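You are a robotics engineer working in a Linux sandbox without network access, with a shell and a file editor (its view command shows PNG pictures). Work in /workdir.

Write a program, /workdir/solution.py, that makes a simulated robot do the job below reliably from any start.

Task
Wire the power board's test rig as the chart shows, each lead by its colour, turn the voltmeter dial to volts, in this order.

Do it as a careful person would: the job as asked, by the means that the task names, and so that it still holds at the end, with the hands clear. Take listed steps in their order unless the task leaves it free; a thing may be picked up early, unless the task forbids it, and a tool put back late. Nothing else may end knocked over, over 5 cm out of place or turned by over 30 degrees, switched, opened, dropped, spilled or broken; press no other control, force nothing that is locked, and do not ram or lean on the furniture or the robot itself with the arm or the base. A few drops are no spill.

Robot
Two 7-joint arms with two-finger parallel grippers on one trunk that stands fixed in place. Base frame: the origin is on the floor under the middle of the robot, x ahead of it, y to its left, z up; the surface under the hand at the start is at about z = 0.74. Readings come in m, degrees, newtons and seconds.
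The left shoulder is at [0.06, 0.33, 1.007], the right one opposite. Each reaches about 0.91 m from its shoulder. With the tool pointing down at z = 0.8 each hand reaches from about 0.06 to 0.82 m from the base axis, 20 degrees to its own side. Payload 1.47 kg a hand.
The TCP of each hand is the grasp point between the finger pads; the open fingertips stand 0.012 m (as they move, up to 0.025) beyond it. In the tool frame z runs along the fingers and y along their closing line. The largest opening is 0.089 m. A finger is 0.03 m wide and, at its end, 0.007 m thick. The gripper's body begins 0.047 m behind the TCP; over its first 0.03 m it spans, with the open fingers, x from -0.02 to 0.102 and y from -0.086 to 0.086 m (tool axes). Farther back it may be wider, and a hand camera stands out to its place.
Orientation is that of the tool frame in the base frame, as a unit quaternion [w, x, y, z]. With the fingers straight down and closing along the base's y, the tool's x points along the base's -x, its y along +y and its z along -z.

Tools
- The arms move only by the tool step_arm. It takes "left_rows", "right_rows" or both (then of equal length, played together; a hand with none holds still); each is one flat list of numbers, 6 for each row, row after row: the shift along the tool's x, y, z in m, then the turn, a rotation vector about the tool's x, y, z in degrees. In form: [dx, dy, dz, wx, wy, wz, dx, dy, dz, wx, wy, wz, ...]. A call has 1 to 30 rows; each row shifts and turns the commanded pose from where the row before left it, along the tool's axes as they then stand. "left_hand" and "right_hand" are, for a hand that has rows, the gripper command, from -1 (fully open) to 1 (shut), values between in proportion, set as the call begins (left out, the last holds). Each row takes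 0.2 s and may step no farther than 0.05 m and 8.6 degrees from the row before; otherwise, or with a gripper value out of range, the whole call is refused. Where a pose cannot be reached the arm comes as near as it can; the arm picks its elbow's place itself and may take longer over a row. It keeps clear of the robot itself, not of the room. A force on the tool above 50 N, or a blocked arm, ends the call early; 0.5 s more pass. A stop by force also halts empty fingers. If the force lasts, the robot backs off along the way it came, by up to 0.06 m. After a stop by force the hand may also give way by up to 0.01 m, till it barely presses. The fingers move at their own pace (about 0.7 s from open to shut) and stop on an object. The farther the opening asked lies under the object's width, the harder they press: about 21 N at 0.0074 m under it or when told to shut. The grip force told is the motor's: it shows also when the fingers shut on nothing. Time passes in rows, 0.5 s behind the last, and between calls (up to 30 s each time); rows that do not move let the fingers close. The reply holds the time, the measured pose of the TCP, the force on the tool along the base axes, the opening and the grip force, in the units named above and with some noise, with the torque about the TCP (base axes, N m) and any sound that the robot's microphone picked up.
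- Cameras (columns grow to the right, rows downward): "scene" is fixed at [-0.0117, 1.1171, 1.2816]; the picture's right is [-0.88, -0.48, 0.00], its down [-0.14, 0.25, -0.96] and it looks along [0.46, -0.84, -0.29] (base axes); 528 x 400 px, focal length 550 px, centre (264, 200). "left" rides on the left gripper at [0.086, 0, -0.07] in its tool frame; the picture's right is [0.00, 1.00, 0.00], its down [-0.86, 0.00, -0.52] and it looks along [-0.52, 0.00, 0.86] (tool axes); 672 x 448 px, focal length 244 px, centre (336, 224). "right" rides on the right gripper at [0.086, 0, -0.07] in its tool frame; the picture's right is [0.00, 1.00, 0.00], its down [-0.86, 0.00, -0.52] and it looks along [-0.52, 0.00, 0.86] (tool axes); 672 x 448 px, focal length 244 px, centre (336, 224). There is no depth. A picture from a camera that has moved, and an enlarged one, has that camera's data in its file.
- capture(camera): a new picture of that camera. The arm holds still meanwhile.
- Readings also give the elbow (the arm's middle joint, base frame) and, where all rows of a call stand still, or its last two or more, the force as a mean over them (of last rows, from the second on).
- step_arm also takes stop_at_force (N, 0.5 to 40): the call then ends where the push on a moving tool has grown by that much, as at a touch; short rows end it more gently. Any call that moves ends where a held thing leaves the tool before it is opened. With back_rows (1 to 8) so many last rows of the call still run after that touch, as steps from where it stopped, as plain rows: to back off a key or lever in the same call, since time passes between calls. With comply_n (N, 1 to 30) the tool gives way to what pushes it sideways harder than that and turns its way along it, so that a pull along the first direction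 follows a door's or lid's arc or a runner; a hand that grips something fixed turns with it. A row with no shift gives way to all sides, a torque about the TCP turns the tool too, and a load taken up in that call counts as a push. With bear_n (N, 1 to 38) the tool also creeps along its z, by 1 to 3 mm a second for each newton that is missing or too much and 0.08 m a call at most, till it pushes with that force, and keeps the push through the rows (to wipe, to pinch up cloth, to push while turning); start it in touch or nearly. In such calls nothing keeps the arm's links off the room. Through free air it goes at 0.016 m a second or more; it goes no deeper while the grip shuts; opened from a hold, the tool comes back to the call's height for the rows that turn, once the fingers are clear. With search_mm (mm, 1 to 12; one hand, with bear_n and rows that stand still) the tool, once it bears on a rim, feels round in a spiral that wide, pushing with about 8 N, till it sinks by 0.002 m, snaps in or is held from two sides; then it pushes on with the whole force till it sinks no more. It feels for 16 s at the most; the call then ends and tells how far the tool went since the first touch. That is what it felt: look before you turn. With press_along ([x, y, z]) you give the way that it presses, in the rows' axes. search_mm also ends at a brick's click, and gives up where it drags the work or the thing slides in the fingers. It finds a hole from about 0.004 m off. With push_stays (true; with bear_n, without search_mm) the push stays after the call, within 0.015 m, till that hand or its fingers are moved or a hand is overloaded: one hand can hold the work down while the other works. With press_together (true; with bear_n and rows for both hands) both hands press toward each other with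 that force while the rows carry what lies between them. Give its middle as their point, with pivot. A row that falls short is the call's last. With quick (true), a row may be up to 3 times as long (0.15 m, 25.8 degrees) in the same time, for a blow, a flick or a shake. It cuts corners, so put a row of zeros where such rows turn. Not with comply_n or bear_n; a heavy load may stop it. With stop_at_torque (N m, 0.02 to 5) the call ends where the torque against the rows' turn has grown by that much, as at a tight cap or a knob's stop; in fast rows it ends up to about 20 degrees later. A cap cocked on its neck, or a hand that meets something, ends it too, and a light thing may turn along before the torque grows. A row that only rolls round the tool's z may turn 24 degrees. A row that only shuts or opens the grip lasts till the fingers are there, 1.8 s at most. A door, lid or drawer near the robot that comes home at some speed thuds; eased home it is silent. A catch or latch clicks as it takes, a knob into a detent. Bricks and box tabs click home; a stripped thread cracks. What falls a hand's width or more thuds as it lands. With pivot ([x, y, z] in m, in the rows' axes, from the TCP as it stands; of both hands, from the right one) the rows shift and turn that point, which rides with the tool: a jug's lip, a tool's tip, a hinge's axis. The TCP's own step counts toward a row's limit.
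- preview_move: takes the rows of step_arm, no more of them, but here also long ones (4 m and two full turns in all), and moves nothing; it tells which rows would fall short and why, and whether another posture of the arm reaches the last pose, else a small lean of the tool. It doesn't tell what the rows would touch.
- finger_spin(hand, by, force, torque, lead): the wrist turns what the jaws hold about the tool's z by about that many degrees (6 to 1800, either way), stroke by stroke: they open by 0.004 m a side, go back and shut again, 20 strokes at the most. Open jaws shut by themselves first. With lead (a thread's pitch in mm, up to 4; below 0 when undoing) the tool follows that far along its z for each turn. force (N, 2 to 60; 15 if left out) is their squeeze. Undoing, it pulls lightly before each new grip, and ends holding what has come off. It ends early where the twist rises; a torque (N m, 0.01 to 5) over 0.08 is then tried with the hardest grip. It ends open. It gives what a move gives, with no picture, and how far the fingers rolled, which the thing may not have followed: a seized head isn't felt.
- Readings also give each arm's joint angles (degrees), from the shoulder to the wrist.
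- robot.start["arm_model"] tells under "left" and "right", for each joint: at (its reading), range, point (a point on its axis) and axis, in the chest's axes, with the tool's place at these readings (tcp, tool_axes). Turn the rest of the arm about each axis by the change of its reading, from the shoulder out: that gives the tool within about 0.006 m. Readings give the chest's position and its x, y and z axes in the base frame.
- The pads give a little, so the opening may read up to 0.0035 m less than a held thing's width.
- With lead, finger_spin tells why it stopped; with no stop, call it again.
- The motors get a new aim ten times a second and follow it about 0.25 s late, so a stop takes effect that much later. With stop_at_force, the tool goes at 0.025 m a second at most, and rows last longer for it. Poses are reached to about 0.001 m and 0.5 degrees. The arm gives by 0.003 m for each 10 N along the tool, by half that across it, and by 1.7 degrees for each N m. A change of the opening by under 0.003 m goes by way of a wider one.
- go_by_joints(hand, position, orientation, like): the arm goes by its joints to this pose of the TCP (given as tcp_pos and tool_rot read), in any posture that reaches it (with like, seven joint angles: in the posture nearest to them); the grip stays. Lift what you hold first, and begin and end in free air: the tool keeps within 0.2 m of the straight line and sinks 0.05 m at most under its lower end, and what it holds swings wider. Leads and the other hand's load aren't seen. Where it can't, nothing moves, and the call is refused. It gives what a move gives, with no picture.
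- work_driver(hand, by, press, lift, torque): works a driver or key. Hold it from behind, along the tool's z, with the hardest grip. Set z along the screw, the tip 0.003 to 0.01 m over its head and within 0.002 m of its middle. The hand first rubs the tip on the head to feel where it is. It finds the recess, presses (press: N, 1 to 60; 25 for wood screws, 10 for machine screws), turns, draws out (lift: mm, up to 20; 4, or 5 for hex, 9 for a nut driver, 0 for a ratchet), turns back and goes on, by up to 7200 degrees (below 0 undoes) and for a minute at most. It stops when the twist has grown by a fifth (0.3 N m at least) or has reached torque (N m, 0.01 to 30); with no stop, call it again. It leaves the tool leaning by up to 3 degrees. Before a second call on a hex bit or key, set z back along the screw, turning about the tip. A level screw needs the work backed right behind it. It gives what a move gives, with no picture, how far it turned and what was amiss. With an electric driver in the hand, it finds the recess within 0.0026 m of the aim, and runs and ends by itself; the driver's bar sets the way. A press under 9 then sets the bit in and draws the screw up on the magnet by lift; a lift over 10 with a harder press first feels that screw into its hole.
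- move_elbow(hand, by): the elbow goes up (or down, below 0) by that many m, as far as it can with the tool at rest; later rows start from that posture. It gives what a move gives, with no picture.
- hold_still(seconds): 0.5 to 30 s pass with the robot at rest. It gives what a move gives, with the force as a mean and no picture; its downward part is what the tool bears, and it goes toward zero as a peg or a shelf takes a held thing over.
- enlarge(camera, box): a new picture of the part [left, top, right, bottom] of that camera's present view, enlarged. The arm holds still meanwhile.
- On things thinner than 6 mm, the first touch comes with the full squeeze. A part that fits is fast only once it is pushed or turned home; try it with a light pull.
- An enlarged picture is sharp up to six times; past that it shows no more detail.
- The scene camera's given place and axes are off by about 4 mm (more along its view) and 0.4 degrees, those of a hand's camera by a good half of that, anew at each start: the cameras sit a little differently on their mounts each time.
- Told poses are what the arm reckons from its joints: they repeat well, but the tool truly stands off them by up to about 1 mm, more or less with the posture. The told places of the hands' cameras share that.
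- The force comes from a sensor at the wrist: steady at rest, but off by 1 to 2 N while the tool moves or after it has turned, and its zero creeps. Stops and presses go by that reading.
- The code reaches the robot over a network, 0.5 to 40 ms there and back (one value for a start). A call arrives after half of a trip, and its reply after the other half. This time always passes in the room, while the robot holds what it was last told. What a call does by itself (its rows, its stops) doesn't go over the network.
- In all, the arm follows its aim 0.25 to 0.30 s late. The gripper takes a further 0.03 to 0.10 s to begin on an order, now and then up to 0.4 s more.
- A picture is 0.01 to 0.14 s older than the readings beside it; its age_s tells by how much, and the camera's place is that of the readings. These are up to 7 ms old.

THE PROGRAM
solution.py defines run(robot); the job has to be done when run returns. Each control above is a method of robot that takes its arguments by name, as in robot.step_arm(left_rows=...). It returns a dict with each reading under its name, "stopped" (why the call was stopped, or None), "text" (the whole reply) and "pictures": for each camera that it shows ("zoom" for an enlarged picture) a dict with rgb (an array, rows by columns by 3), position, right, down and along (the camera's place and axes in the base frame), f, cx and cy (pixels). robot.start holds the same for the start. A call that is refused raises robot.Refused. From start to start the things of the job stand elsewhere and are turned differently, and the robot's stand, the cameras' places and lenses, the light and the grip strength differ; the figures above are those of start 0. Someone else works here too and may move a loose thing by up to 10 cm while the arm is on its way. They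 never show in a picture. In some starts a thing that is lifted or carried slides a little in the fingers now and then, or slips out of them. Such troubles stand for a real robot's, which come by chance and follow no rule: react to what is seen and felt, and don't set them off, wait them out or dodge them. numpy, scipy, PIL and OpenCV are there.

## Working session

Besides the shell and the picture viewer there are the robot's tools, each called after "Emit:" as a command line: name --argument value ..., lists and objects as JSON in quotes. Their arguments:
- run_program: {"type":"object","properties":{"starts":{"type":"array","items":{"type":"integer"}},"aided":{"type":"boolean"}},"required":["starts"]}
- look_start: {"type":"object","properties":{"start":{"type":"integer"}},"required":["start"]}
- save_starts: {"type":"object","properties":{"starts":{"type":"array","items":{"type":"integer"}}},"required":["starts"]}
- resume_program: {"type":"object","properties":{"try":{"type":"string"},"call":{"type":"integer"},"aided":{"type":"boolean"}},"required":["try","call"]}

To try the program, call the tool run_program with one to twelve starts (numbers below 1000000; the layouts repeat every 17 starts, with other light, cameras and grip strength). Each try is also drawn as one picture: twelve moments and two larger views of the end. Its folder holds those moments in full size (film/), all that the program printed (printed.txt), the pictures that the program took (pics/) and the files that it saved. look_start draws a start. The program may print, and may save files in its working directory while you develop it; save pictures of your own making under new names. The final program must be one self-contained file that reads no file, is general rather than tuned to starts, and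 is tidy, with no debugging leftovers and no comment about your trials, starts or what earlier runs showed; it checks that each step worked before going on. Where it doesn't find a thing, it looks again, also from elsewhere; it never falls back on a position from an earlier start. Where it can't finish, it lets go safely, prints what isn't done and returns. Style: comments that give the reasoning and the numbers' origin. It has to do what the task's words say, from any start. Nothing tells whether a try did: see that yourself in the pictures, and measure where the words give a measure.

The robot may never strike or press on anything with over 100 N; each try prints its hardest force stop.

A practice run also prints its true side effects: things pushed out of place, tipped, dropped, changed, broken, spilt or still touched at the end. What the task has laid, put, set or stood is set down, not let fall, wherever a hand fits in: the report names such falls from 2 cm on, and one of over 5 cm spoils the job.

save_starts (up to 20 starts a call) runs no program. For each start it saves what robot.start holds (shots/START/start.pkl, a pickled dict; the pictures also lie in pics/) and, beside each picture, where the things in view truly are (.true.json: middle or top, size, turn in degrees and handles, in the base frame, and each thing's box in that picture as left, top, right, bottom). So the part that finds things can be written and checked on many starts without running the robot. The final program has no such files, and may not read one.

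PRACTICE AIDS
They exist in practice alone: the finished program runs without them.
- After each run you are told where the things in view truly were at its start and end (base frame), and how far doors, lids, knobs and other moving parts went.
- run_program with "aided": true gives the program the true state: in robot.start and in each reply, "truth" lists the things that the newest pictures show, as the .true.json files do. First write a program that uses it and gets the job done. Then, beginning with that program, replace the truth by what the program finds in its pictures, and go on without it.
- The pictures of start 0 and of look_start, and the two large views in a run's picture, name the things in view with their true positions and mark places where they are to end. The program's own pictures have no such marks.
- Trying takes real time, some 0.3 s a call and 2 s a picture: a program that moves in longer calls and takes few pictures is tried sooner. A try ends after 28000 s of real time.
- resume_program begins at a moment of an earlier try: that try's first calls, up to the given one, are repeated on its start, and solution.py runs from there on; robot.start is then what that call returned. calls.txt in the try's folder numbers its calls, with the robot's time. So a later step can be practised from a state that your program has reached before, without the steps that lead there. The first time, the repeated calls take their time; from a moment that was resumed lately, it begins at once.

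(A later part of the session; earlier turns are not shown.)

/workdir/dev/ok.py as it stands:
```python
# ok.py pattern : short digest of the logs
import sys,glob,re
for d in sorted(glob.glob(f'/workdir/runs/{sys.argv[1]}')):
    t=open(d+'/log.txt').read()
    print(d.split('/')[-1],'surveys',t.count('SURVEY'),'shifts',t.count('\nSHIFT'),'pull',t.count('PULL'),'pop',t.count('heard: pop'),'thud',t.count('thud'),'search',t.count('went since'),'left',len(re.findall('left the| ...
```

Emit:
run_program --starts '[60,61,63,65,66,67,68,69]'

```text
start 60: the program ran to its end; ended at 927 s after 429 calls; force stops 0; side effects: none; picture: runs/031_start60/film.png
truly, at the start (base frame, m): red test lead middle [0.479, 0.071, 0.743]; red test plug middle [0.601, 0.117, 0.746], turned 98.0 degrees; red test plug middle [0.609, 0.061, 0.746], turned 98.0 degrees; yellow test lead middle [0.525, 0.277, 0.743]; yellow test plug middle [0.655, 0.282, 0.746], turned 80.0 degrees; yellow test plug middle [0.645, 0.227, 0.746], turned 80.0 degrees; blue test lead middle [0.483, -0.143, 0.743]; blue test plug middle [0.613, -0.158, 0.746], turned 71.0 degrees; blue test plug middle [0.595, -0.211, 0.746], turned 71.0 degrees; green test lead middle [0.519, -0.044, 0.743]; green test plug middle [0.636, 0.014, 0.746], turned 104.0 degrees; green test plug middle [0.65, -0.04, 0.746], turned 104.0 degrees; black test lead middle [0.448, -0.282, 0.743]; black test plug middle [0.579, -0.29, 0.746], turned 74.0 degrees; black test plug middle [0.563, -0.344, 0.746], turned 74.0 degrees; voltmeter dial middle [0.735, -0.335, 0.848], turned to 0.0 degrees (shut 0.0, open 120.0)
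truly, at the end (base frame, m): red test lead middle [0.585, 0.281, 0.77]; red test plug middle [0.683, 0.326, 0.782], turned 90.0 degrees; red test plug middle [0.683, 0.191, 0.782], turned 90.0 degrees; yellow test lead middle [0.576, 0.146, 0.76]; yellow test plug middle [0.683, 0.274, 0.782], turned 90.0 degrees; yellow test plug middle [0.683, 0.017, 0.782], turned 90.0 degrees; blue test lead middle [0.564, 0.059, 0.759]; blue test plug middle [0.683, 0.145, 0.782], turned 90.0 degrees; blue test plug middle [0.683, -0.029, 0.782], turned 90.0 degrees; green test lead middle [0.573, -0.188, 0.762]; green test plug middle [0.683, -0.258, 0.782], turned 90.0 degrees; green test plug middle [0.683, -0.121, 0.782], turned 90.0 degrees; black test lead middle [0.576, -0.236, 0.761]; black test plug middle [0.683, -0.31, 0.782], turned 90.0 degrees; black test plug middle [0.683, -0.167, 0.782], turned 90.0 degrees; voltmeter dial middle [0.735, -0.335, 0.848], turned to 59.6 degrees (shut 0.0, open 120.0)
truly, parts that move: voltmeter dial turns from 0 (shut) to 120 (open) degrees: 0 at the start, 0 to 59.6 on the way, 59.6 at the end
All five leads are wired as the chart shows, and the dial is at VOLTS.

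start 61: the program ran to its end; ended at 1128 s after 487 calls; force stops 0; side effects: none; picture: runs/031_start61/film.png
truly, at the start (base frame, m): red test lead middle [0.482, 0.274, 0.743]; red test plug middle [0.613, 0.28, 0.746], turned 80.0 degrees; red test plug middle [0.603, 0.225, 0.746], turned 80.0 degrees; yellow test lead middle [0.389, 0.291, 0.742]; yellow test plug middle [0.482, 0.383, 0.746], turned 122.0 degrees; yellow test plug middle [0.511, 0.335, 0.746], turned 121.0 degrees; blue test lead middle [0.512, 0.035, 0.743]; blue test plug middle [0.644, 0.02, 0.746], turned 72.0 degrees; blue test plug middle [0.621, -0.031, 0.746], turned 77.0 degrees; green test lead middle [0.503, 0.068, 0.745]; green test plug middle [0.615, 0.135, 0.746], turned 113.0 degrees; green test plug middle [0.63, 0.088, 0.746], turned 105.0 degrees; black test lead middle [0.489, -0.268, 0.743]; black test plug middle [0.577, -0.171, 0.746], turned 126.0 degrees; black test plug middle [0.61, -0.217, 0.746], turned 126.0 degrees; voltmeter dial middle [0.735, -0.185, 0.848], turned to 0.0 degrees (shut 0.0, open 120.0)
truly, at the end (base frame, m): red test lead middle [0.574, 0.4, 0.761]; red test plug middle [0.683, 0.341, 0.782], turned 90.0 degrees; red test plug middle [0.683, 0.476, 0.782], turned 90.0 degrees; yellow test lead middle [0.576, 0.294, 0.762]; yellow test plug middle [0.683, 0.424, 0.782], turned 90.0 degrees; yellow test plug middle [0.683, 0.167, 0.782], turned 90.0 degrees; blue test lead middle [0.564, 0.21, 0.759]; blue test plug middle [0.683, 0.295, 0.782], turned 90.0 degrees; blue test plug middle [0.683, 0.121, 0.782], turned 90.0 degrees; green test lead middle [0.599, 0.0, 0.767]; green test plug middle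 [0.683, -0.108, 0.782], turned -90.0 degrees; green test plug middle [0.683, 0.029, 0.782], turned -90.0 degrees; black test lead middle [0.56, -0.086, 0.761]; black test plug middle [0.683, -0.017, 0.782], turned 90.0 degrees; black test plug middle [0.683, -0.16, 0.782], turned 90.0 degrees; voltmeter dial middle [0.735, -0.185, 0.848], turned to 58.9 degrees (shut 0.0, open 120.0)
truly, parts that move: voltmeter dial turns from 0 (shut) to 120 (open) degrees: 0 at the start, 0 to 58.9 on the way, 58.9 at the end
All five leads are wired as the chart shows, and the dial is at VOLTS.

start 63: the program ran to its end; ended at 872 s after 416 calls; force stops 0; side effects: none; picture: runs/031_start63/film.png
truly, at the start (base frame, m): red test lead middle [0.522, 0.082, 0.743]; red test plug middle [0.641, 0.136, 0.746], turned 102.0 degrees; red test plug middle [0.652, 0.081, 0.746], turned 102.0 degrees; yellow test lead middle [0.471, 0.256, 0.743]; yellow test plug middle [0.601, 0.257, 0.746], turned 78.0 degrees; yellow test plug middle [0.589, 0.202, 0.746], turned 78.0 degrees; blue test lead middle [0.441, -0.221, 0.743]; blue test plug middle [0.522, -0.11, 0.746], turned 129.0 degrees; blue test plug middle [0.582, -0.213, 0.746], turned 110.0 degrees; green test lead middle [0.532, -0.125, 0.743]; green test plug middle [0.635, -0.045, 0.746], turned 119.0 degrees; green test plug middle [0.659, -0.095, 0.746], turned 118.0 degrees; black test lead middle [0.468, -0.334, 0.743]; black test plug middle [0.591, -0.289, 0.746], turned 98.0 degrees; black test plug middle [0.598, -0.344, 0.746], turned 98.0 degrees; voltmeter dial middle [0.735, -0.335, 0.848], turned to 0.0 degrees (shut 0.0, open 120.0)
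truly, at the end (base frame, m): red test lead middle [0.577, 0.242, 0.762]; red test plug middle [0.683, 0.191, 0.782], turned 90.0 degrees; red test plug middle [0.683, 0.326, 0.782], turned 90.0 degrees; yellow test lead middle [0.575, 0.152, 0.761]; yellow test plug middle [0.683, 0.274, 0.782], turned 90.0 degrees; yellow test plug middle [0.683, 0.017, 0.782], turned 90.0 degrees; blue test lead middle [0.564, 0.055, 0.759]; blue test plug middle [0.683, 0.145, 0.782], turned 90.0 degrees; blue test plug middle [0.683, -0.029, 0.782], turned 90.0 degrees; green test lead middle [0.606, -0.123, 0.768]; green test plug middle [0.683, -0.121, 0.782], turned 90.0 degrees; green test plug middle [0.683, -0.258, 0.782], turned 90.0 degrees; black test lead middle [0.574, -0.24, 0.761]; black test plug middle [0.683, -0.31, 0.782], turned 90.0 degrees; black test plug middle [0.683, -0.167, 0.782], turned 90.0 degrees; voltmeter dial middle [0.735, -0.335, 0.848], turned to 60.2 degrees (shut 0.0, open 120.0)
truly, parts that move: voltmeter dial turns from 0 (shut) to 120 (open) degrees: 0 at the start, 0 to 60.2 on the way, 60.2 at the end
All five leads are wired as the chart shows, and the dial is at VOLTS.

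start 65: the program ran to its end; ended at 844 s after 393 calls; force stops 0; side effects: none; picture: runs/031_start65/film.png
truly, at the start (base frame, m): red test lead middle [0.424, 0.117, 0.743]; red test plug middle [0.554, 0.119, 0.746], turned 78.0 degrees; red test plug middle [0.543, 0.064, 0.746], turned 78.0 degrees; yellow test lead middle [0.367, 0.228, 0.742]; yellow test plug middle [0.493, 0.263, 0.746], turned 93.0 degrees; yellow test plug middle [0.496, 0.207, 0.746], turned 93.0 degrees; blue test lead middle [0.461, -0.167, 0.743]; blue test plug middle [0.588, -0.137, 0.746], turned 91.0 degrees; blue test plug middle [0.589, -0.193, 0.746], turned 91.0 degrees; green test lead middle [0.39, -0.065, 0.743]; green test plug middle [0.516, -0.029, 0.746], turned 94.0 degrees; green test plug middle [0.519, -0.085, 0.746], turned 94.0 degrees; black test lead middle [0.465, -0.412, 0.743]; black test plug middle [0.568, -0.333, 0.746], turned 115.0 degrees; black test plug middle [0.592, -0.383, 0.746], turned 115.0 degrees; voltmeter dial middle [0.685, -0.285, 0.848], turned to 0.0 degrees (shut 0.0, open 120.0)
truly, at the end (base frame, m): red test lead middle [0.528, 0.306, 0.762]; red test plug middle [0.633, 0.241, 0.782], turned 90.0 degrees; red test plug middle [0.633, 0.376, 0.782], turned 90.0 degrees; yellow test lead middle [0.525, 0.206, 0.766]; yellow test plug middle [0.633, 0.324, 0.782], turned 90.0 degrees; yellow test plug middle [0.633, 0.067, 0.782], turned 90.0 degrees; blue test lead middle [0.533, 0.116, 0.766]; blue test plug middle [0.633, 0.195, 0.782], turned -89.0 degrees; blue test plug middle [0.633, 0.021, 0.782], turned 90.0 degrees; green test lead middle [0.511, -0.139, 0.759]; green test plug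 middle [0.633, -0.071, 0.782], turned 90.0 degrees; green test plug middle [0.633, -0.208, 0.782], turned 90.0 degrees; black test lead middle [0.542, -0.152, 0.771]; black test plug middle [0.633, -0.117, 0.782], turned 90.0 degrees; black test plug middle [0.633, -0.26, 0.782], turned 90.0 degrees; voltmeter dial middle [0.685, -0.285, 0.848], turned to 60.1 degrees (shut 0.0, open 120.0)
truly, parts that move: voltmeter dial turns from 0 (shut) to 120 (open) degrees: 0 at the start, 0 to 60.1 on the way, 60.1 at the end
All five leads are wired as the chart shows, and the dial is at VOLTS.

start 66: the program ran to its end; ended at 849 s after 390 calls; force stops 0; side effects: none; picture: runs/031_start66/film.png
truly, at the start (base frame, m): red test lead middle [0.418, 0.03, 0.743]; red test plug middle [0.547, 0.046, 0.746], turned 85.0 degrees; red test plug middle [0.542, -0.01, 0.746], turned 85.0 degrees; yellow test lead middle [0.359, 0.124, 0.743]; yellow test plug middle [0.479, 0.176, 0.746], turned 101.0 degrees; yellow test plug middle [0.49, 0.121, 0.746], turned 101.0 degrees; blue test lead middle [0.342, -0.249, 0.743]; blue test plug middle [0.473, -0.251, 0.746], turned 77.0 degrees; blue test plug middle [0.46, -0.305, 0.746], turned 77.0 degrees; green test lead middle [0.333, -0.168, 0.743]; green test plug middle [0.458, -0.131, 0.746], turned 94.0 degrees; green test plug middle [0.462, -0.187, 0.746], turned 94.0 degrees; black test lead middle [0.346, -0.423, 0.743]; black test plug middle [0.462, -0.365, 0.746], turned 105.0 degrees; black test plug middle [0.476, -0.419, 0.746], turned 105.0 degrees; voltmeter dial middle [0.635, -0.385, 0.848], turned to 0.0 degrees (shut 0.0, open 120.0)
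truly, at the end (base frame, m): red test lead middle [0.477, 0.2, 0.761]; red test plug middle [0.583, 0.141, 0.782], turned 90.0 degrees; red test plug middle [0.583, 0.276, 0.782], turned 90.0 degrees; yellow test lead middle [0.477, 0.105, 0.759]; yellow test plug middle [0.583, 0.224, 0.782], turned 90.0 degrees; yellow test plug middle [0.583, -0.033, 0.782], turned 90.0 degrees; blue test lead middle [0.503, 0.033, 0.771]; blue test plug middle [0.583, 0.095, 0.782], turned -88.0 degrees; blue test plug middle [0.583, -0.079, 0.782], turned 90.0 degrees; green test lead middle [0.461, -0.244, 0.76]; green test plug middle [0.583, -0.171, 0.782], turned 90.0 degrees; green test plug middle [0.583, -0.308, 0.782], turned 90.0 degrees; black test lead middle [0.474, -0.289, 0.762]; black test plug middle [0.583, -0.36, 0.782], turned 90.0 degrees; black test plug middle [0.583, -0.217, 0.782], turned 90.0 degrees; voltmeter dial middle [0.635, -0.385, 0.848], turned to 59.4 degrees (shut 0.0, open 120.0)
truly, parts that move: voltmeter dial turns from 0 (shut) to 120 (open) degrees: 0 at the start, 0 to 59.4 on the way, 59.4 at the end
All five leads are wired as the chart shows, and the dial is at VOLTS.

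start 67: the program ran to its end; ended at 959 s after 449 calls; force stops 0; side effects: none; picture: runs/031_start67/film.png
truly, at the start (base frame, m): red test lead middle [0.396, 0.169, 0.743]; red test plug middle [0.526, 0.162, 0.746], turned 75.0 degrees; red test plug middle [0.511, 0.108, 0.746], turned 75.0 degrees; yellow test lead middle [0.488, 0.319, 0.743]; yellow test plug middle [0.615, 0.349, 0.746], turned 91.0 degrees; yellow test plug middle [0.616, 0.293, 0.746], turned 91.0 degrees; blue test lead middle [0.507, -0.18, 0.743]; blue test plug middle [0.588, -0.078, 0.746], turned 127.0 degrees; blue test plug middle [0.624, -0.121, 0.746], turned 130.0 degrees; green test lead middle [0.461, 0.1, 0.743]; green test plug middle [0.591, 0.096, 0.746], turned 75.0 degrees; green test plug middle [0.577, 0.042, 0.746], turned 74.0 degrees; black test lead middle [0.454, -0.208, 0.745]; black test plug middle [0.585, -0.225, 0.746], turned 71.0 degrees; black test plug middle [0.564, -0.277, 0.746], turned 75.0 degrees; voltmeter dial middle [0.685, -0.285, 0.848], turned to 0.0 degrees (shut 0.0, open 120.0)
truly, at the end (base frame, m): red test lead middle [0.526, 0.311, 0.761]; red test plug middle [0.633, 0.241, 0.782], turned 90.0 degrees; red test plug middle [0.633, 0.376, 0.782], turned 90.0 degrees; yellow test lead middle [0.525, 0.195, 0.761]; yellow test plug middle [0.633, 0.324, 0.782], turned 90.0 degrees; yellow test plug middle [0.633, 0.067, 0.782], turned 90.0 degrees; blue test lead middle [0.576, 0.049, 0.778]; blue test plug middle [0.633, 0.021, 0.782], turned 90.0 degrees; blue test plug middle [0.633, 0.195, 0.782], turned 90.0 degrees; green test lead middle [0.534, -0.096, 0.763]; green test plug middle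 [0.633, -0.071, 0.782], turned 90.0 degrees; green test plug middle [0.633, -0.208, 0.782], turned 90.0 degrees; black test lead middle [0.571, -0.132, 0.772]; black test plug middle [0.633, -0.26, 0.782], turned 90.0 degrees; black test plug middle [0.633, -0.117, 0.782], turned 90.0 degrees; voltmeter dial middle [0.685, -0.285, 0.848], turned to 60.3 degrees (shut 0.0, open 120.0)
truly, parts that move: voltmeter dial turns from 0 (shut) to 120 (open) degrees: 0 at the start, 0 to 60.3 on the way, 60.3 at the end
All five leads are wired as the chart shows, and the dial is at VOLTS.

start 68: the program ran to its end; ended at 883 s after 421 calls; force stops 0; side effects: none; picture: runs/031_start68/film.png
truly, at the start (base frame, m): red test lead middle [0.413, 0.193, 0.743]; red test plug middle [0.544, 0.2, 0.746], turned 81.0 degrees; red test plug middle [0.535, 0.145, 0.746], turned 81.0 degrees; yellow test lead middle [0.39, 0.316, 0.743]; yellow test plug middle [0.52, 0.319, 0.746], turned 79.0 degrees; yellow test plug middle [0.509, 0.264, 0.746], turned 79.0 degrees; blue test lead middle [0.37, -0.143, 0.743]; blue test plug middle [0.499, -0.117, 0.746], turned 93.0 degrees; blue test plug middle [0.496, -0.173, 0.746], turned 90.0 degrees; green test lead middle [0.331, -0.107, 0.744]; green test plug middle [0.432, -0.024, 0.746], turned 124.0 degrees; green test plug middle [0.434, -0.038, 0.746], turned 128.0 degrees; black test lead middle [0.404, -0.258, 0.743]; black test plug middle [0.527, -0.302, 0.746], turned 58.0 degrees; black test plug middle [0.498, -0.35, 0.746], turned 58.0 degrees; voltmeter dial middle [0.635, -0.285, 0.848], turned to 0.0 degrees (shut 0.0, open 120.0)
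truly, at the end (base frame, m): red test lead middle [0.485, 0.33, 0.765]; red test plug middle [0.583, 0.376, 0.782], turned 90.0 degrees; red test plug middle [0.583, 0.241, 0.782], turned 90.0 degrees; yellow test lead middle [0.489, 0.224, 0.76]; yellow test plug middle [0.583, 0.324, 0.782], turned 90.0 degrees; yellow test plug middle [0.583, 0.067, 0.782], turned 90.0 degrees; blue test lead middle [0.49, 0.108, 0.765]; blue test plug middle [0.583, 0.195, 0.782], turned 90.0 degrees; blue test plug middle [0.583, 0.021, 0.782], turned 90.0 degrees; green test lead middle [0.501, -0.19, 0.771]; green test plug middle [0.583, -0.071, 0.782], turned 90.0 degrees; green test plug middle [0.583, -0.208, 0.782], turned 90.0 degrees; black test lead middle [0.486, -0.201, 0.762]; black test plug middle [0.583, -0.26, 0.782], turned 90.0 degrees; black test plug middle [0.583, -0.117, 0.782], turned 90.0 degrees; voltmeter dial middle [0.635, -0.285, 0.848], turned to 59.8 degrees (shut 0.0, open 120.0)
truly, parts that move: voltmeter dial turns from 0 (shut) to 120 (open) degrees: 0 at the start, 0 to 59.8 on the way, 59.8 at the end
All five leads are wired as the chart shows, and the dial is at VOLTS.

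start 69: the program ran to its end; ended at 975 s after 458 calls; force stops 0; side effects: none; picture: runs/031_start69/film.png
truly, at the start (base frame, m): red test lead middle [0.419, 0.19, 0.743]; red test plug middle [0.548, 0.209, 0.746], turned 86.0 degrees; red test plug middle [0.544, 0.153, 0.746], turned 86.0 degrees; yellow test lead middle [0.327, 0.258, 0.741]; yellow test plug middle [0.447, 0.309, 0.746], turned 101.0 degrees; yellow test plug middle [0.458, 0.254, 0.746], turned 101.0 degrees; blue test lead middle [0.405, -0.123, 0.745]; blue test plug middle [0.534, -0.135, 0.746], turned 72.0 degrees; blue test plug middle [0.517, -0.197, 0.746], turned 69.0 degrees; green test lead middle [0.396, 0.03, 0.743]; green test plug middle [0.517, -0.017, 0.746], turned 56.0 degrees; green test plug middle [0.486, -0.064, 0.746], turned 56.0 degrees; black test lead middle [0.481, -0.172, 0.744]; black test plug middle [0.596, -0.23, 0.746], turned 53.0 degrees; black test plug middle [0.563, -0.276, 0.746], turned 54.0 degrees; voltmeter dial middle [0.685, -0.285, 0.848], turned to 0.0 degrees (shut 0.0, open 120.0)
truly, at the end (base frame, m): red test lead middle [0.525, 0.303, 0.759]; red test plug middle [0.633, 0.241, 0.782], turned 90.0 degrees; red test plug middle [0.633, 0.376, 0.782], turned 90.0 degrees; yellow test lead middle [0.547, 0.194, 0.764]; yellow test plug middle [0.633, 0.067, 0.782], turned 90.0 degrees; yellow test plug middle [0.633, 0.324, 0.782], turned 90.0 degrees; blue test lead middle [0.553, 0.055, 0.771]; blue test plug middle [0.633, 0.021, 0.782], turned 90.0 degrees; blue test plug middle [0.633, 0.195, 0.782], turned 90.0 degrees; green test lead middle [0.51, -0.141, 0.761]; green test plug middle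 [0.633, -0.071, 0.782], turned 90.0 degrees; green test plug middle [0.633, -0.208, 0.782], turned 90.0 degrees; black test lead middle [0.563, -0.127, 0.767]; black test plug middle [0.633, -0.26, 0.782], turned 90.0 degrees; black test plug middle [0.633, -0.117, 0.782], turned 90.0 degrees; voltmeter dial middle [0.685, -0.285, 0.848], turned to 59.5 degrees (shut 0.0, open 120.0)
truly, parts that move: voltmeter dial turns from 0 (shut) to 120 (open) degrees: 0 at the start, 0 to 59.5 on the way, 59.5 at the end
All five leads are wired as the chart shows, and the dial is at VOLTS.
```

```bash
cd /workdir && export OMP_NUM_THREADS=1 && python dev/ok.py '031_*'; for r in runs/031_*; do echo $r; grep "PITCH\|  fit\|depth\|FAIL" $r/log.txt | sed 's/  */ /g' | tr '\n' '|' | sed 's/ depth/ d/g; s/ PITCH//g; s/True|/T\n/g'; done
```

```text
031_start60 surveys 14 shifts 1 pull 0 pop 0 thud 0 search 3 left 0 FAIL []
031_start61 surveys 17 shifts 3 pull 0 pop 0 thud 0 search 5 left 0 FAIL []
031_start63 surveys 13 shifts 0 pull 0 pop 0 thud 0 search 2 left 0 FAIL []
031_start65 surveys 13 shifts 0 pull 0 pop 0 thud 0 search 1 left 0 FAIL []
031_start66 surveys 13 shifts 0 pull 0 pop 0 thud 0 search 3 left 0 FAIL []
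031_start67 surveys 15 shifts 2 pull 0 pop 0 thud 0 search 1 left 0 FAIL []
031_start68 surveys 14 shifts 1 pull 0 pop 0 thud 0 search 1 left 0 FAIL []
031_start69 surveys 16 shifts 2 pull 0 pop 0 thud 0 search 2 left 0 FAIL ['landed on something']
runs/031_start60
 black 0.0 0.0| d [-0.6 1.7 0.2] T
 fit 32 0.32| yellow 0.0 5.2| d [0.6 0.5 1. ] T
 fit 32 0.66| red -0.4 6.4| d [-0.6 0.3 1.6] T
 fit 31 0.45| red -2.7 6.5| d [-0.8 -0.2 2.4] T
 fit 32 0.24| blue 0.1 5.7| d [-1.1 0.1 2. ] T
 black 0.0 0.0| d [-0.7 -0.3 0.8] T
 fit 32 0.35| green -0.3 6.5| d [-2.5 1.8 -0.3] T
 fit 31 0.44| green -0.9 6.6| d [-1.9 0.1 3.8] T
 fit 32 0.24| blue 0.1 6.5| d [-0.3 -0.3 0.4] T
 fit 32 0.31| yellow -0.7 6.6| d [1. 0.7 1.3] T
runs/031_start61
 fit 32 0.38| red -3.5 7.4| d [-4.1 0.3 2.8] T
 fit 32 0.44| red -0.3 5.6| d [-7.3 -1.7 1.2] T
 fit 32 0.32| yellow -0.8 6.1| d [-3.9 0.2 2.4] T
 fit 32 0.26| blue 0.4 6.0| d [-5.5 0.6 1.2] T
 fit 32 0.45| green 1.0 6.3| d [-4.6 -0.8 2.3] T
 fit 32 0.38| yellow 0.9 5.1| d [-4.2 1.2 2.4] T
 fit 29 0.25| green 5.2 9.1| d [-0.8 -0.9 1.5] T
 black 0.0 0.0| d [1.6 3.8 2.6] False| d [-4.6 0.3 1.6] T
 fit 32 0.36| black -0.5 3.2| d [-3.4 -0.3 3.1] T
 fit 31 0.2| blue -0.1 6.4| d [-2.2 0.9 1.6] T
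runs/031_start63
 fit 24 0.14| black -0.7 2.8| d [-4.6 -0.2 2.1] T
 fit 32 0.33| yellow -2.5 6.8| d [-4.2 0.3 2.6] T
 fit 32 0.96| yellow 0.3 6.2| d [-0.9 -0.2 2.5] T
 fit 32 0.51| red -0.5 5.9| d [-2.3 -0.4 2.3] T
 fit 32 0.49| red -2.3 6.4| d [-7. -0.2 2.4] T
 fit 32 0.52| green -3.9 6.5| d [-6.7 1. 1.6] T
 fit 32 0.31| green 0.1 6.0| d [-0.8 -0.6 1.4] T
 fit 31 0.34| blue -0.5 7.4| d [-2.8 -0.3 2.7] T
 fit 32 0.31| blue -0.1 5.2| d [-0.8 -0.4 0.5] T
 fit 25 0.06| black -0.0 2.8| d [-4.7 -0.6 3.3] T
runs/031_start65
 fit 32 0.22| yellow -0.0 7.2| d [0.2 0.6 1.3] T
 fit 32 0.29| red -0.5 7.4| d [ 0.4 -0.2 0.1] T
 fit 32 0.16| red -0.4 6.5| d [0.1 0.2 1.9] T
 fit 32 0.0| blue 0.0 5.2| d [ 0.8 -0.2 1.1] T
 fit 32 0.44| blue -1.4 6.9| d [0.9 0.1 0.9] T
 fit 32 0.42| green -1.9 5.8| d [-0.6 -0.4 1. ] T
 fit 32 0.37| green 1.1 6.0| d [ 0.5 -0.5 0.4] T
 fit 32 0.36| yellow 1.9 4.6| d [ 0.8 -0.3 0.3] T
 black 0.0 0.0| d [ 0.6 -0.1 1.7] T
 fit 32 0.18| black -0.0 2.4| d [ 0.8 -0.9 -0.8] T
runs/031_start66
 black 0.0 0.0| d [-0.1 -0.4 0.7] T
 fit 32 0.17| yellow -0.4 6.3| d [-0.2 -0. 1.7] T
 fit 32 0.55| red -3.4 6.5| d [-1.4 -0.2 -0.3] T
 fit 32 0.46| blue -0.1 5.6| d [ 0.5 -0.7 0.5] T
 fit 32 0.3| red -0.0 6.4| d [1.7 0.3 1.5] T
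 fit 32 0.42| yellow -1.0 6.6| d [-1.4 -0.7 0.6] T
 fit 32 0.3| blue -0.0 5.7| d [ 0.9 -0.7 0.3] T
 fit 32 0.42| green 3.8 5.9| d [-1.8 -1.2 -0.7] T
 black 0.0 0.0| d [ 0. -0.6 0.8] T
 fit 32 0.29| green 0.7 6.5| d [-0.8 -0.7 0.1] T
runs/031_start67
 fit 32 0.1| yellow -0.0 7.3| d [-0.8 -0.6 1.7] T
 black 0.0 0.0| d [-0.1 -0.9 0.6] T
 fit 32 0.28| green 0.1 6.4| d [-1.4 -0.7 2.4] T
 fit 32 0.18| red -1.4 6.5| d [-0.6 -0.5 1. ] T
 fit 32 0.49| green 0.3 6.7| d [0.4 0.6 1.1] T
 fit 31 0.37| yellow -4.2 6.8| d [-3.7 1.9 0.6] T
 fit 32 0.29| red -2.0 7.1| d [-0.6 -0.8 0.8] T
 fit 32 0.71| blue 0.6 6.1| d [ 1.8 0.2 -0. ] T
 fit 32 0.27| blue -0.0 6.3| d [ 1.2 -0.8 0.5] T
 fit 32 0.62| black -2.4 2.5| d [ 0.2 -1. 0.6] T
runs/031_start68
 fit 32 0.36| yellow -0.2 6.3| d [-0.1 0.1 1.8] T
 fit 32 0.35| yellow 0.0 5.2| d [0.6 0.4 0.6] T
 fit 32 0.0| blue 0.0 7.5| d [ 0.5 -0.3 1.7] T
 fit 32 0.41| red -0.1 6.3| d [0.2 0.4 4.7] T
 fit 27 0.54| black 3.0 1.6| d [-1. 0.5 1.2] T
 fit 32 0.44| red -4.3 8.3| d [2.9 0.8 0.4] T
 fit 32 0.61| blue -2.0 6.1| d [ 1.5 -0.2 0.7] T
 black 0.0 0.0| d [ 0.2 -0.2 0.8] T
 fit 32 0.23| green -0.4 6.4| d [0.5 0.4 1.1] T
 fit 32 0.0| green -0.0 6.4| d [-1.3 0.4 -0.7] T
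runs/031_start69
 fit 32 0.6| yellow -0.5 6.1| d [-0.1 0.5 1. ] T
 fit 32 0.55| red -1.1 6.1| d [-0. -0.1 1.9] T
 fit 32 0.34| red -1.2 7.2| d [ 0.5 -0. 0. ] T
 fit 32 0.55| yellow 0.0 7.4| d [-0.4 0.2 1.6] T
 fit 32 0.18| blue 0.9 5.2| d [ 0.9 -0.9 0.2] T
 fit 32 0.58| black -3.1 3.2| d [-0.3 -0.7 -0.1] T
 blue 0.0 0.0| d [0.1 0.1 0.3] T
 fit 32 0.83| black -2.8 3.1| d [-0.6 -0.5 -0.5] T
 fit 32 0.24| green -0.8 5.5| d [-1.5 -0.4 0.7] T
 fit 28 0.48| green 0.2 6.2| FAIL landed on something| fit 32 0.52| green -0.6 6.0| d [1.3 1. 0.1] T
```

```bash
cd /workdir && n=$(grep -n "depth.*False" runs/031_start61/log.txt | cut -d: -f1); sed -n "$((n-26)),$((n+30))p" runs/031_start61/log.txt | cut -c1-230; cat dev/t28.py
```

```text
keep k037_survey
SURVEY {'red': [2, 0], 'yellow': [1, 5], 'green': [8, 10], 'blue': [3], 'black': []} [] 5
  plan [('black', 9, 0.04, 1.14), ('black', 9, 0.04, 1.16), ('blue', 6, 1.1, 1.16), ('black', 11, 0.04, 1.44)]
WIRE black 9 right [-0.133 -0.311] 36 0.04
keep k038_wire
  613.2 l [-363.3  319.   360.6] yaw -0 F[0.0, -0.3, 0.1] o31.5 j[  48  -56  -39  -32 -165] 
  613.2 r [-135.4 -312.   198.7] yaw 36 F[-0.4, -1.6, -1.6] o12.8 j[ -53   69  102  -68 -157] 
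  614.6 r [-134.9 -311.5  128.9] yaw 36 F[-0.6, -1.5, -1.8] o23.9 j[ -53   73   95  -75 -155] 
  615.8 r [-134.8 -312.9  129. ] yaw 36 F[-0.7, -1.6, -1.9] o23.9 j[ -54   73   95  -75 -156] 
keep k039_close
  619.5 r [-181.7 -247.5  129.1] yaw 36 F[-0.3, -1.4, -1.3] o23.9 j[ -48   71   96  -74 -145] 
  621.0 r [-134.7 -313.6  129.4] yaw 36 F[-0.4, -1.5, -1.6] o23.9 j[ -54   73   95  -75 -156] 
keep k040_aslant
  PITCH black 0.0 0.0
  622.4 r [-132.6 -315.6   78.8] yaw 36 F[-0.7, -1.5, -1.5] o23.9 j[ -53   76   90  -80 -155] 
  625.4 r [-131.7 -316.3   32.4] yaw 36 F[-0.1, 0.1, 0.4] o23.9 j[ -53   79   84  -85 -154] 
  628.0 r [-131.  -316.9   26.4] yaw 36 F[-0.4, 0.1, 0.2] o23.9 j[ -52   79   84  -85 -154] stopped in row 10 : changed by as much as was asked; the commanded pose now lies on the row's line, as far along as the tool got
  touch -0.2
  628.8 r [-131.  -316.9   26.4] yaw 36 F[-0.2, -0.2, 0.2] o23.9 j[ -52   79   84  -85 -154] 
  629.8 r [-131.1 -316.8   26.4] yaw 36 F[-0.3, 0.0, 0.0] o12.0 j[ -52   79   83  -86 -154] 
  640.8 r [ -65.7 -148.1   74.5] yaw -0 F[0.1, 0.4, 0.0] o12.0 j[ -16   75   80  -79 -116] 
  642.6 r [ -50.4 -148.5   62.7] yaw 0 F[-0.1, 0.2, 0.0] o12.0 j[ -14   76   79  -79 -118] 
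  643.8 r [ -51.4 -148.4   62.4] yaw 0 F[0.1, -0.2, -0.3] o12.0 j[ -13   76   79  -79 -118] 
  646.1 r [ -43.1 -147.    61.5] yaw 0 F[-0.8, 0.0, -0.1] o12.0 j[ -12   78   80  -80 -120] stopped in row 8 : changed by as much as was asked; the commanded pose now lies on the row's line, as far along as the tool got
  653.4 r [ -33.7 -150.8   59.4] yaw 1 F[-0.9, 0.7, 0.3] o11.5 j[  -9   77   78  -77 -124] the right tool went since the first touch: [0.0089, -0.0035, -0.0025] stopped in row 2 : it sank and bears again, or is held from two sides
  670.6 r [ -30.8 -152.1   59.8] yaw 1 F[-11.3, 2.6, 6.8] o12.0 j[ -10   76   76  -73 -126] the right tool went since the first touch: [0.0032, -0.0015, 0.0001]
  depth [1.6 3.8 2.6] False
  671.4 r [ -30.9 -152.3   59.5] yaw 1 F[2.6, 7.3, 0.1] o12.0 j[ -11   76   76  -73 -126] 
  672.8 r [ -30.9 -152.3   59.6] yaw 1 F[0.1, 0.2, 0.1] o19.5 j[ -11   76   76  -73 -126] 
  674.0 r [ -29.6 -157.4   74.4] yaw 1 F[0.2, 0.0, 0.0] o19.5 j[ -10   74   76  -72 -126] 
  675.0 r [ -29.6 -157.4   74.3] yaw 1 F[0.1, 0.0, 0.1] o31.5 j[ -10   74   76  -72 -126] 
  677.4 r [ -45.1 -157.7  115. ] yaw 1 F[0.0, 0.0, -0.1] o31.5 j[ -13   70   78  -69 -124] 
  685.4 r [ -58.6 -158.   300.8] yaw 1 F[-0.1, -0.3, 0.2] o31.5 j[  -3   58   83  -62 -131] 
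  687.5 l [-189.9  210.3  390.2] yaw -0 F[0.1, 0.1, 0.1] o31.5 j[  79  -19  -67  -17 -167] 
  687.5 r [-190.  -209.7  390.2] yaw -0 F[0.0, 0.0, -0.3] o31.5 j[ -28   47  103  -49 -119] 
  688.8 l [-189.9  210.1  389.7] yaw -0 F[0.1, -0.1, 0.1] o31.5 j[  54   -9  -50   -7 -176] 
  691.5 r [-190.  -210.   390.6] yaw -0 F[-0.2, 0.0, -0.1] o31.5 j[  27    8    3    0 -150] 
keep k041_survey
SURVEY {'red': [2, 0], 'yellow': [1, 5], 'green': [8, 10], 'blue': [3], 'black': [9]} [] 5
  696.2 l [-363.9  317.7  360.2] yaw 0 F[0.1, -0.3, 0.0] o31.5 j[  48  -56  -39  -32 -164] 
  696.2 r [ -53.9 -148.1  220.6] yaw 0 F[-0.3, 0.0, -0.4] o31.5 j[  27   35    3   -5 -149] 
  700.8 r [ -54.2 -148.8  120.7] yaw -0 F[0.3, 0.3, -0.3] o21.6 j[  27   39    4   -6 -147] 
  703.5 r [ -38.6 -148.6   74.9] yaw -0 F[0.1, -0.5, 0.1] o21.6 j[  28   45    1   -5 -148] 
  705.3 r [ -32.2 -147.9   62.2] yaw 0 F[-0.3, 0.3, 0.0] o21.6 j[  27   48    2   -5 -149] 
  706.5 r [ -32.1 -148.3   62.2] yaw 0 F[-0.7, -1.4, -0.1] o12.0 j[  27   48    2   -5 -149] 
  708.7 r [ -48.3 -147.4   62.2] yaw 0 F[0.4, 0.4, 0.0] o12.0 j[  28   45    2   -6 -148] 
  711.9 r [-100.  -148.8   52.1] yaw -0 F[0.4, -0.5, 0.0] o12.0 j[  29   37    2   -7 -144] stopped in row 7 : changed by as much as was asked; the commanded pose now lies on the row's line, as far along as the tool got
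  714.5 r [-114.1 -147.7  100.8] yaw -0 F[0.0, -0.2, -0.1] o12.0 j[  29   31    4   -7 -144] 
  717.7 r [ -47.  -147.8  101.1] yaw 0 F[0.0, 0.0, -0.3] o12.0 j[  26   42    4   -7 -148] 
  720.9 r [ -47.6 -149.1   35.8] yaw -0 F[0.7, 0.0, 0.2] o11.5 j[  26   47    4   -8 -146] 
  723.1 r [ -50.6 -148.6   62.2] yaw -0 F[0.2, -0.1, -0.1] o11.5 j[  27   44    3   -6 -147] 
  725.3 r [ -37.4 -148.8   62. ] yaw 0 F[-3.6, -1.0, 0.9] o11.5 j[  27   47    3   -7 -148] 
  730.5 r [ -24.6 -148.6   60.5] yaw 0 F[1.0, 0.2, -2.4] o11.5 j[  26   50    3   -6 -149] heard: snap stopped in row 20 : changed by as much as was asked; the commanded pose now lies on the row's line, as far along as the tool go
  depth [-4.6  0.3  1.6] True
  731.4 r [ -23.8 -148.2   62.5] yaw 0 F[0.2, -0.4, 0.2] o19.5 j[  26   50    3   -7 -148] 
  732.7 r [ -30.6 -148.    78.2] yaw 0 F[0.3, 0.4, -0.4] o19.5 j[  26   47    4   -7 -148] 
  733.7 r [ -30.  -148.6   78. ] yaw -0 F[-0.2, 0.3, -0.2] o31.5 j[  26   47    4   -7 -148] 
# t28.py socket run:k ... : raw survey crops round a socket
exec(open('dev/lib.py').read())
ims=[]; s=int(sys.argv[1])
for a in sys.argv[2:]:
    run,k=a.split(':'); K=kept(f'{run}/k{int(k):03d}_survey'); R=kept(f'{run}/k*_rig'); S=R['sockets'][s]
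    v=min(K['views'],key=lambda v:abs(v.position[1]-S[1])); c=v.project(S-[.02,0,0]); 
    im=cv2.getRectSubPix(v.rgb,(200,130),tuple(map(float,c))); im=cv2.resize(im,None,fx=2.3,fy=2.3,interpolation=cv2.INTER_CUBIC)
    cv2.putText(im,a[4:],(5,20),0,.6,(255,255,0),2); ims.append(im)
while len(ims)%3: ims.append(ims[0]*0)
show(np.vstack([np.hstack(ims[i:i+3]) for i in range(0,len(ims),3)]))
```

```bash
cd /workdir && for r in runs/031_* runs/027_*; do grep -B2 -A1 "first touch" $r/log.txt | grep "first touch\|depth" | sed 's/.*j\[\([^]]*\)\]/\1/; s/the \(left\|right\) tool went since the first touch://; s/stopped in row . ://' | cut -c1-130; done
```

```text
 -12   36   14   -6 -176  [0.0025, -0.0019, 0.0028] heard: snap  it sank and bears again, or is held from two sides; the commanded
  depth [-0.6  1.7  0.2] True
  29   42  -14   16 -172  [0.0045, -0.0022, 0.0036] heard: snap  it sank and bears again, or is held from two sides; the commanded
  depth [-2.5  1.8 -0.3] True
   4   36    4   -4 -170  [0.0002, 0.0, 0.0003] heard: snap  it sank and bears again, or is held from two sides; the commanded pos
  depth [-1.9  0.1  3.8] True
 126  -56 -126  -44 -172  [0.0043, 0.0018, 0.0026] heard: snap  it sank and bears again, or is held from two sides; the commanded 
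  depth [-7.3 -1.7  1.2] True
  -6   36   11  -10 -170  [0.0035, -0.0002, 0.0027] heard: snap  it sank and bears again, or is held from two sides; the commanded
  depth [-5.5  0.6  1.2] True
  27   64   12  -16 -142  [0.0105, 0.0012, -0.002] heard: snap  it sank and bears again, or is held from two sides; the commanded 
  depth [-0.8 -0.9  1.5] True
  -9   77   78  -77 -124  [0.0089, -0.0035, -0.0025]  it sank and bears again, or is held from two sides; the commanded pose is no
 -10   76   76  -73 -126  [0.0032, -0.0015, 0.0001]
  depth [1.6 3.8 2.6] False
 -15   37   17  -14 -171  [0.0036, 0.0004, 0.0034] heard: snap  it sank and bears again, or is held from two sides; the commanded 
  depth [-7.  -0.2  2.4] True
   0   38    8   -6 -171  [0.0044, -0.0013, 0.0028] heard: snap  it sank and bears again, or is held from two sides; the commanded
  depth [-6.7  1.   1.6] True
  31   34  -11    6 -161  [0.0071, 0.0005, 0.001] heard: snap  it sank and bears again, or is held from two sides; the commanded p
  depth [ 0.8 -0.9 -0.8] True
  32   25  -12    4 -162  [0.0046, 0.0001, 0.0033] heard: snap  it sank and bears again, or is held from two sides; the commanded 
  depth [-1.4 -0.2 -0.3] True
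  32   39    6   -9 -140  [0.0024, 0.0011, 0.0025] heard: snap  it sank and bears again, or is held from two sides; the commanded 
  depth [-1.4 -0.7  0.6] True
  -6   19    9   -6 -172  [0.0038, 0.0004, 0.0043] heard: snap  it sank and bears again, or is held from two sides; the commanded 
  depth [-1.8 -1.2 -0.7] True
  29   39   -3   -5 -150  [0.0044, -0.0014, 0.0042] heard: snap  it sank and bears again, or is held from two sides; the commanded
  depth [-3.7  1.9  0.6] True
 66  36 -56  41 166  [0.0103, 0.0001, 0.0011] heard: snap  it sank and bears again, or is held from two sides; the commanded pose 
  depth [-1.3  0.4 -0.7] True
  12   26   -4    2 -174  [0.0055, 0.0001, 0.0004]  it sank and bears again, or is held from two sides; the commanded pose is now 
  11   28   -4    2 -174  [0.0053, 0.0001, 0.0002] heard: snap  it sank and bears again, or is held from two sides; the commanded 
  depth [-0.6 -0.5 -0.5] True
 116  -32 -112  -50 -143  [0.0047, -0.0008, 0.0026] heard: snap  it sank and bears again, or is held from two sides; the commanded
  depth [-5.8  0.7  1.8] True
  38   24   -6   -4 -146  [0.0039, -0.0006, 0.0023] heard: snap  it sank and bears again, or is held from two sides; the commanded
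  depth [-4.7  1.1  1.5] True
   8   12    0    5 -176  [0.0048, -0.0012, 0.0048] heard: snap  it sank and bears again, or is held from two sides; the commanded
  depth [-4.8  1.5  0.4] True
 105  -35 -109  -56 -146  [0.0037, -0.0006, 0.0031] heard: snap  it sank and bears again, or is held from two sides; the commanded
  depth [-6.3  0.4  0.9] True
 170  -48 -121  -54 -109  [0.0088, -0.0005, 0.0008]  it sank and bears again, or is held from two sides; the commanded pose is now
 170  -51 -119  -56 -108  [0.0054, -0.0002, -0.0012] heard: snap
  depth [-1.   0.1  0.2] True
 115  -31 -112  -50 -143  [0.0034, -0.0006, 0.0027] heard: snap  it sank and bears again, or is held from two sides; the commanded
  depth [-3.3  0.2  1.7] True
  29   13  -18    9 -176  [0.0032, 0.001, 0.0023] heard: snap  it sank and bears again, or is held from two sides; the commanded p
  depth [-0.3 -1.1 -0. ] True
 102  -38 -107  -49 -153  [0.008, 0.0012, 0.0011] heard: snap  it sank and bears again, or is held from two sides; the commanded p
  depth [ 0.1 -1.7 -0.8] True
  49   62    4   -7 -127  [0.0043, 0.002, 0.0088]
  depth [ 7.1  1.3 -7. ] False
  26   13  -11    3 -167  [0.0067, -0.0002, -0.0001]  it sank and bears again, or is held from two sides; the commanded pose is no
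  27   14  -11   -4 -161  [0.0043, 0.0017, -0.0002]
  depth [ 2.7 -1.7  0.1] False
  21   13  -12    6 -176  [0.0103, -0.0006, 0.003] heard: snap  it sank and bears again, or is held from two sides; the commanded 
  depth [ 0.1  0.7 -1.9] True
 113  -26 -117  -44 -153  [0.0033, -0.0008, 0.0013] heard: snap  it sank and bears again, or is held from two sides; the commanded
  depth [-2.5  0.7  2.2] True
 111  -28 -117  -38 -159  [0.0139, -0.0005, 0.0017] heard: snap  it sank and bears again, or is held from two sides; the commanded
  depth [-0.9  0.5 -1. ] True
 103  -36 -108  -53 -148  [0.0042, -0.0006, 0.0016] heard: snap  it sank and bears again, or is held from two sides; the commanded
  depth [-0.8  0.6  0. ] True
```

```bash
cd /workdir && cat src/70_body.py
```

```text
# ---------------------------------------------------------------- the robot

WIDEST = 0.0887
POSTURE = [50, -18, -20, 105, -5, 90, -150]    # elbow up, the wrist wound so that it can turn outward


def other(hand):
    return HANDS[1 - HANDS.index(hand)]


def rotation_of(quaternion):
    return Rotation.from_quat(np.roll(quaternion, -1)).as_matrix()


def rows_between(start, goal, step, degrees):
    """step_arm rows for a straight, evenly turning move between two (position, axes)."""
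    spin = Rotation.from_matrix(start[1].T @ goal[1]).as_rotvec()
    shift = start[1].T @ (goal[0] - start[0])
    count = int(max(1, np.ceil(np.linalg.norm(shift) / step), np.ceil(np.degrees(np.linalg.norm(spin)) / degrees)))
    return [[*Rotation.from_rotvec(-spin * i / count).apply(shift / count), *np.degrees(spin / count)]
            for i in range(count)]


def rows_through(poses, step, degrees):
    return [row for start, goal in zip(poses, poses[1:]) for row in rows_between(start, goal, step, degrees)]


class Body:
    """Arms and hand cameras in a working frame: first the base's, later the rig's.

    Every move is reckoned from the measured pose, so what a stop or a sag leaves behind doesn't add up."""

    def __init__(self, robot):
        self.robot, self.readings, self.heard = robot, dict(robot.start), ""
        self.origin, self.axes = np.zeros(3), np.eye(3)
        self.finger_views = {hand: [self.in_tool(hand, robot.start["pictures"][hand])] for hand in HANDS}
        self.mounts = {}

    def call(self, control, **arguments):
        """Returns whether the call ran through without being stopped."""
        reply = getattr(self.robot, control)(**arguments)
        self.readings.update(reply)
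        self.heard += reply["text"]
        trace(self, control, arguments, reply)  #DBG
        return not reply["stopped"]

    def pose(self, hand):
        return ((np.array(self.readings[hand + "_tcp_pos"]) - self.origin) @ self.axes,
                self.axes.T @ rotation_of(self.readings[hand + "_tool_rot"]))

    def opening(self, hand):
        return self.readings[hand + "_opening"]

    def force(self, hand):
        return np.array(self.readings[hand + "_contact_force"]) @ self.axes

    def from_base(self, point):
        return (np.array(point) - self.origin) @ self.axes

    def shoulder(self, hand):
        return self.from_base([0.06, SIDE[hand] * 0.33, 1.007])

    def yaw(self, hand):
        """The hand's yaw, in the lap that the last joint shows: at -178 degrees the hand faces along its arm."""
        position, axes = self.pose(hand)
        rough = yaw_of(position - self.shoulder(hand)) + SIDE[hand] * (self.readings[hand + "_joint angles"][6] + 178)
        return rough + wrap(yaw_of(-axes[:, 0]) - rough)

    def follow(self, routes, step=0.04, still=0, **options):
        """Through the poses of {hand: [(position, axes), ...]}; returns whether nothing stopped it."""
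        rows = {hand: rows_through([self.pose(hand), *route], step, 8.0) for hand, route in routes.items()}
        count = max(map(len, rows.values())) + still
        rows = {hand + "_rows": each + [[0.0] * 6] * (count - len(each)) for hand, each in rows.items()}
        parts = ({key: np.ravel(each[i:i + 30]).tolist() for key, each in rows.items()} for i in range(0, count, 30))
        return all(self.call("step_arm", **part, **options) for part in parts)

    def move(self, hand, position=None, axes=None, opening=None, **options):
        """A straight move; what is left out stays as it is."""
        now = self.pose(hand)
        if opening is not None:
            options[hand + "_hand"] = float(1 - 2 * opening / WIDEST)
        goal = now[0] if position is None else np.array(position, float), now[1] if axes is None else axes
        return self.follow({hand: [goal]}, **options)

    def set_fingers(self, hand, opening):
        self.call("step_arm", **{hand + "_rows": [0.0] * 6, hand + "_hand": float(1 - 2 * opening / WIDEST)})

    def shift(self, hand, by, **options):
        return self.move(hand, self.pose(hand)[0] + by, **options)

    def settle(self, hand, position, axes, **options):
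        """Move, then take out what the arm falls short by; returns whether it got within 2 mm."""
        for _ in range(3):
            if not self.move(hand, position, axes, still=2, **options):
                return False
            if np.linalg.norm(self.pose(hand)[0] - position) < 0.0008:
                break
        return np.linalg.norm(self.pose(hand)[0] - position) < 0.002

    def move_both(self, goals, **yaws):
        """Both hands at once through free air, to {hand: (position, axes)}.

        Each wrist winds to the yaw given for its hand, else to 0, also where that is the long way round."""
        routes = {}
        for hand, (position, axes) in goals.items():
            start, swing = self.pose(hand)[0], yaws.get(hand, 0.0) - self.yaw(hand)
            routes[hand] = [(position + to_go * (start - position), turn(Z, -to_go * swing) @ axes)
                            for to_go in np.linspace(1, 0, 2 + int(abs(swing) / 90))[1:]]
        return self.follow(routes, still=1)

    def go_by_joints(self, hand, position, axes):
        quaternion = np.roll(Rotation.from_matrix(self.axes @ axes).as_quat(), 1)
        try:
            return self.call("go_by_joints", hand=hand, position=(self.origin + self.axes @ position).tolist(),
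                             orientation=quaternion.tolist(), like=POSTURE)
        except self.robot.Refused:
            return self.move(hand, position, axes)

    def unwind(self, hand, position, axes):
        """With the upper arm upright, the first and third joints creep against each other toward their ends."""
        crept = abs(self.readings[hand + "_joint angles"][2] - POSTURE[2]) > 20
        if crept or np.linalg.norm(self.pose(hand)[0] - position) > 0.01:
            self.go_by_joints(hand, position, axes)

    def in_reach(self, hand, poses):
        rows = rows_through([self.pose(hand), *poses], np.inf, np.inf)
        text = self.robot.preview_move(**{hand + "_rows": np.ravel(rows).tolist()})["text"]
        if "fall short" in text: note("preview", text[:400])  #DBG
        return "fall short" not in text

    def in_tool(self, hand, picture):
        return View.of(picture).within(np.array(self.readings[hand + "_tcp_pos"]),
                                       rotation_of(self.readings[hand + "_tool_rot"]))

    def calibrate(self):
        self.mounts = {hand: Mount(views) for hand, views in self.finger_views.items()}
        return all(mount.sure for mount in self.mounts.values())

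    def glance(self, hand):
        """The whole picture as told, taken with the fingers wide open; it also serves to find the mount."""
        picture = self.robot.capture(camera=hand)["pictures"][hand]
        self.finger_views[hand].append(self.in_tool(hand, picture))
        return View.of(picture).within(self.origin, self.axes)

    def enlarge(self, hand, points):
        """A picture as told that these points just fit in, as far as the camera's field allows."""
        position, axes = self.pose(hand)
        camera = self.mounts[hand].camera()
        pixels, size = camera.project((np.array(points) - position) @ axes), np.array(camera.rgb.shape[::-1])
        low, high = np.clip(pixels.min(0), 0, size), np.clip(pixels.max(0), 0, size)
        span = size * np.clip(((high - low) / size).max(), 1 / 6, 1)     # the picture's shape; sharp to six times
        corner = np.clip((low + high - span) / 2, 0, size - span)
        box = np.round(np.r_[corner, corner + span]).astype(int).tolist()
        return View.of(self.robot.enlarge(camera=hand, box=box)["pictures"]["zoom"]).within(self.origin, self.axes)

    def look(self, hand, points):
        return self.enlarge(hand, points).remounted(self.mounts[hand].error)
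```

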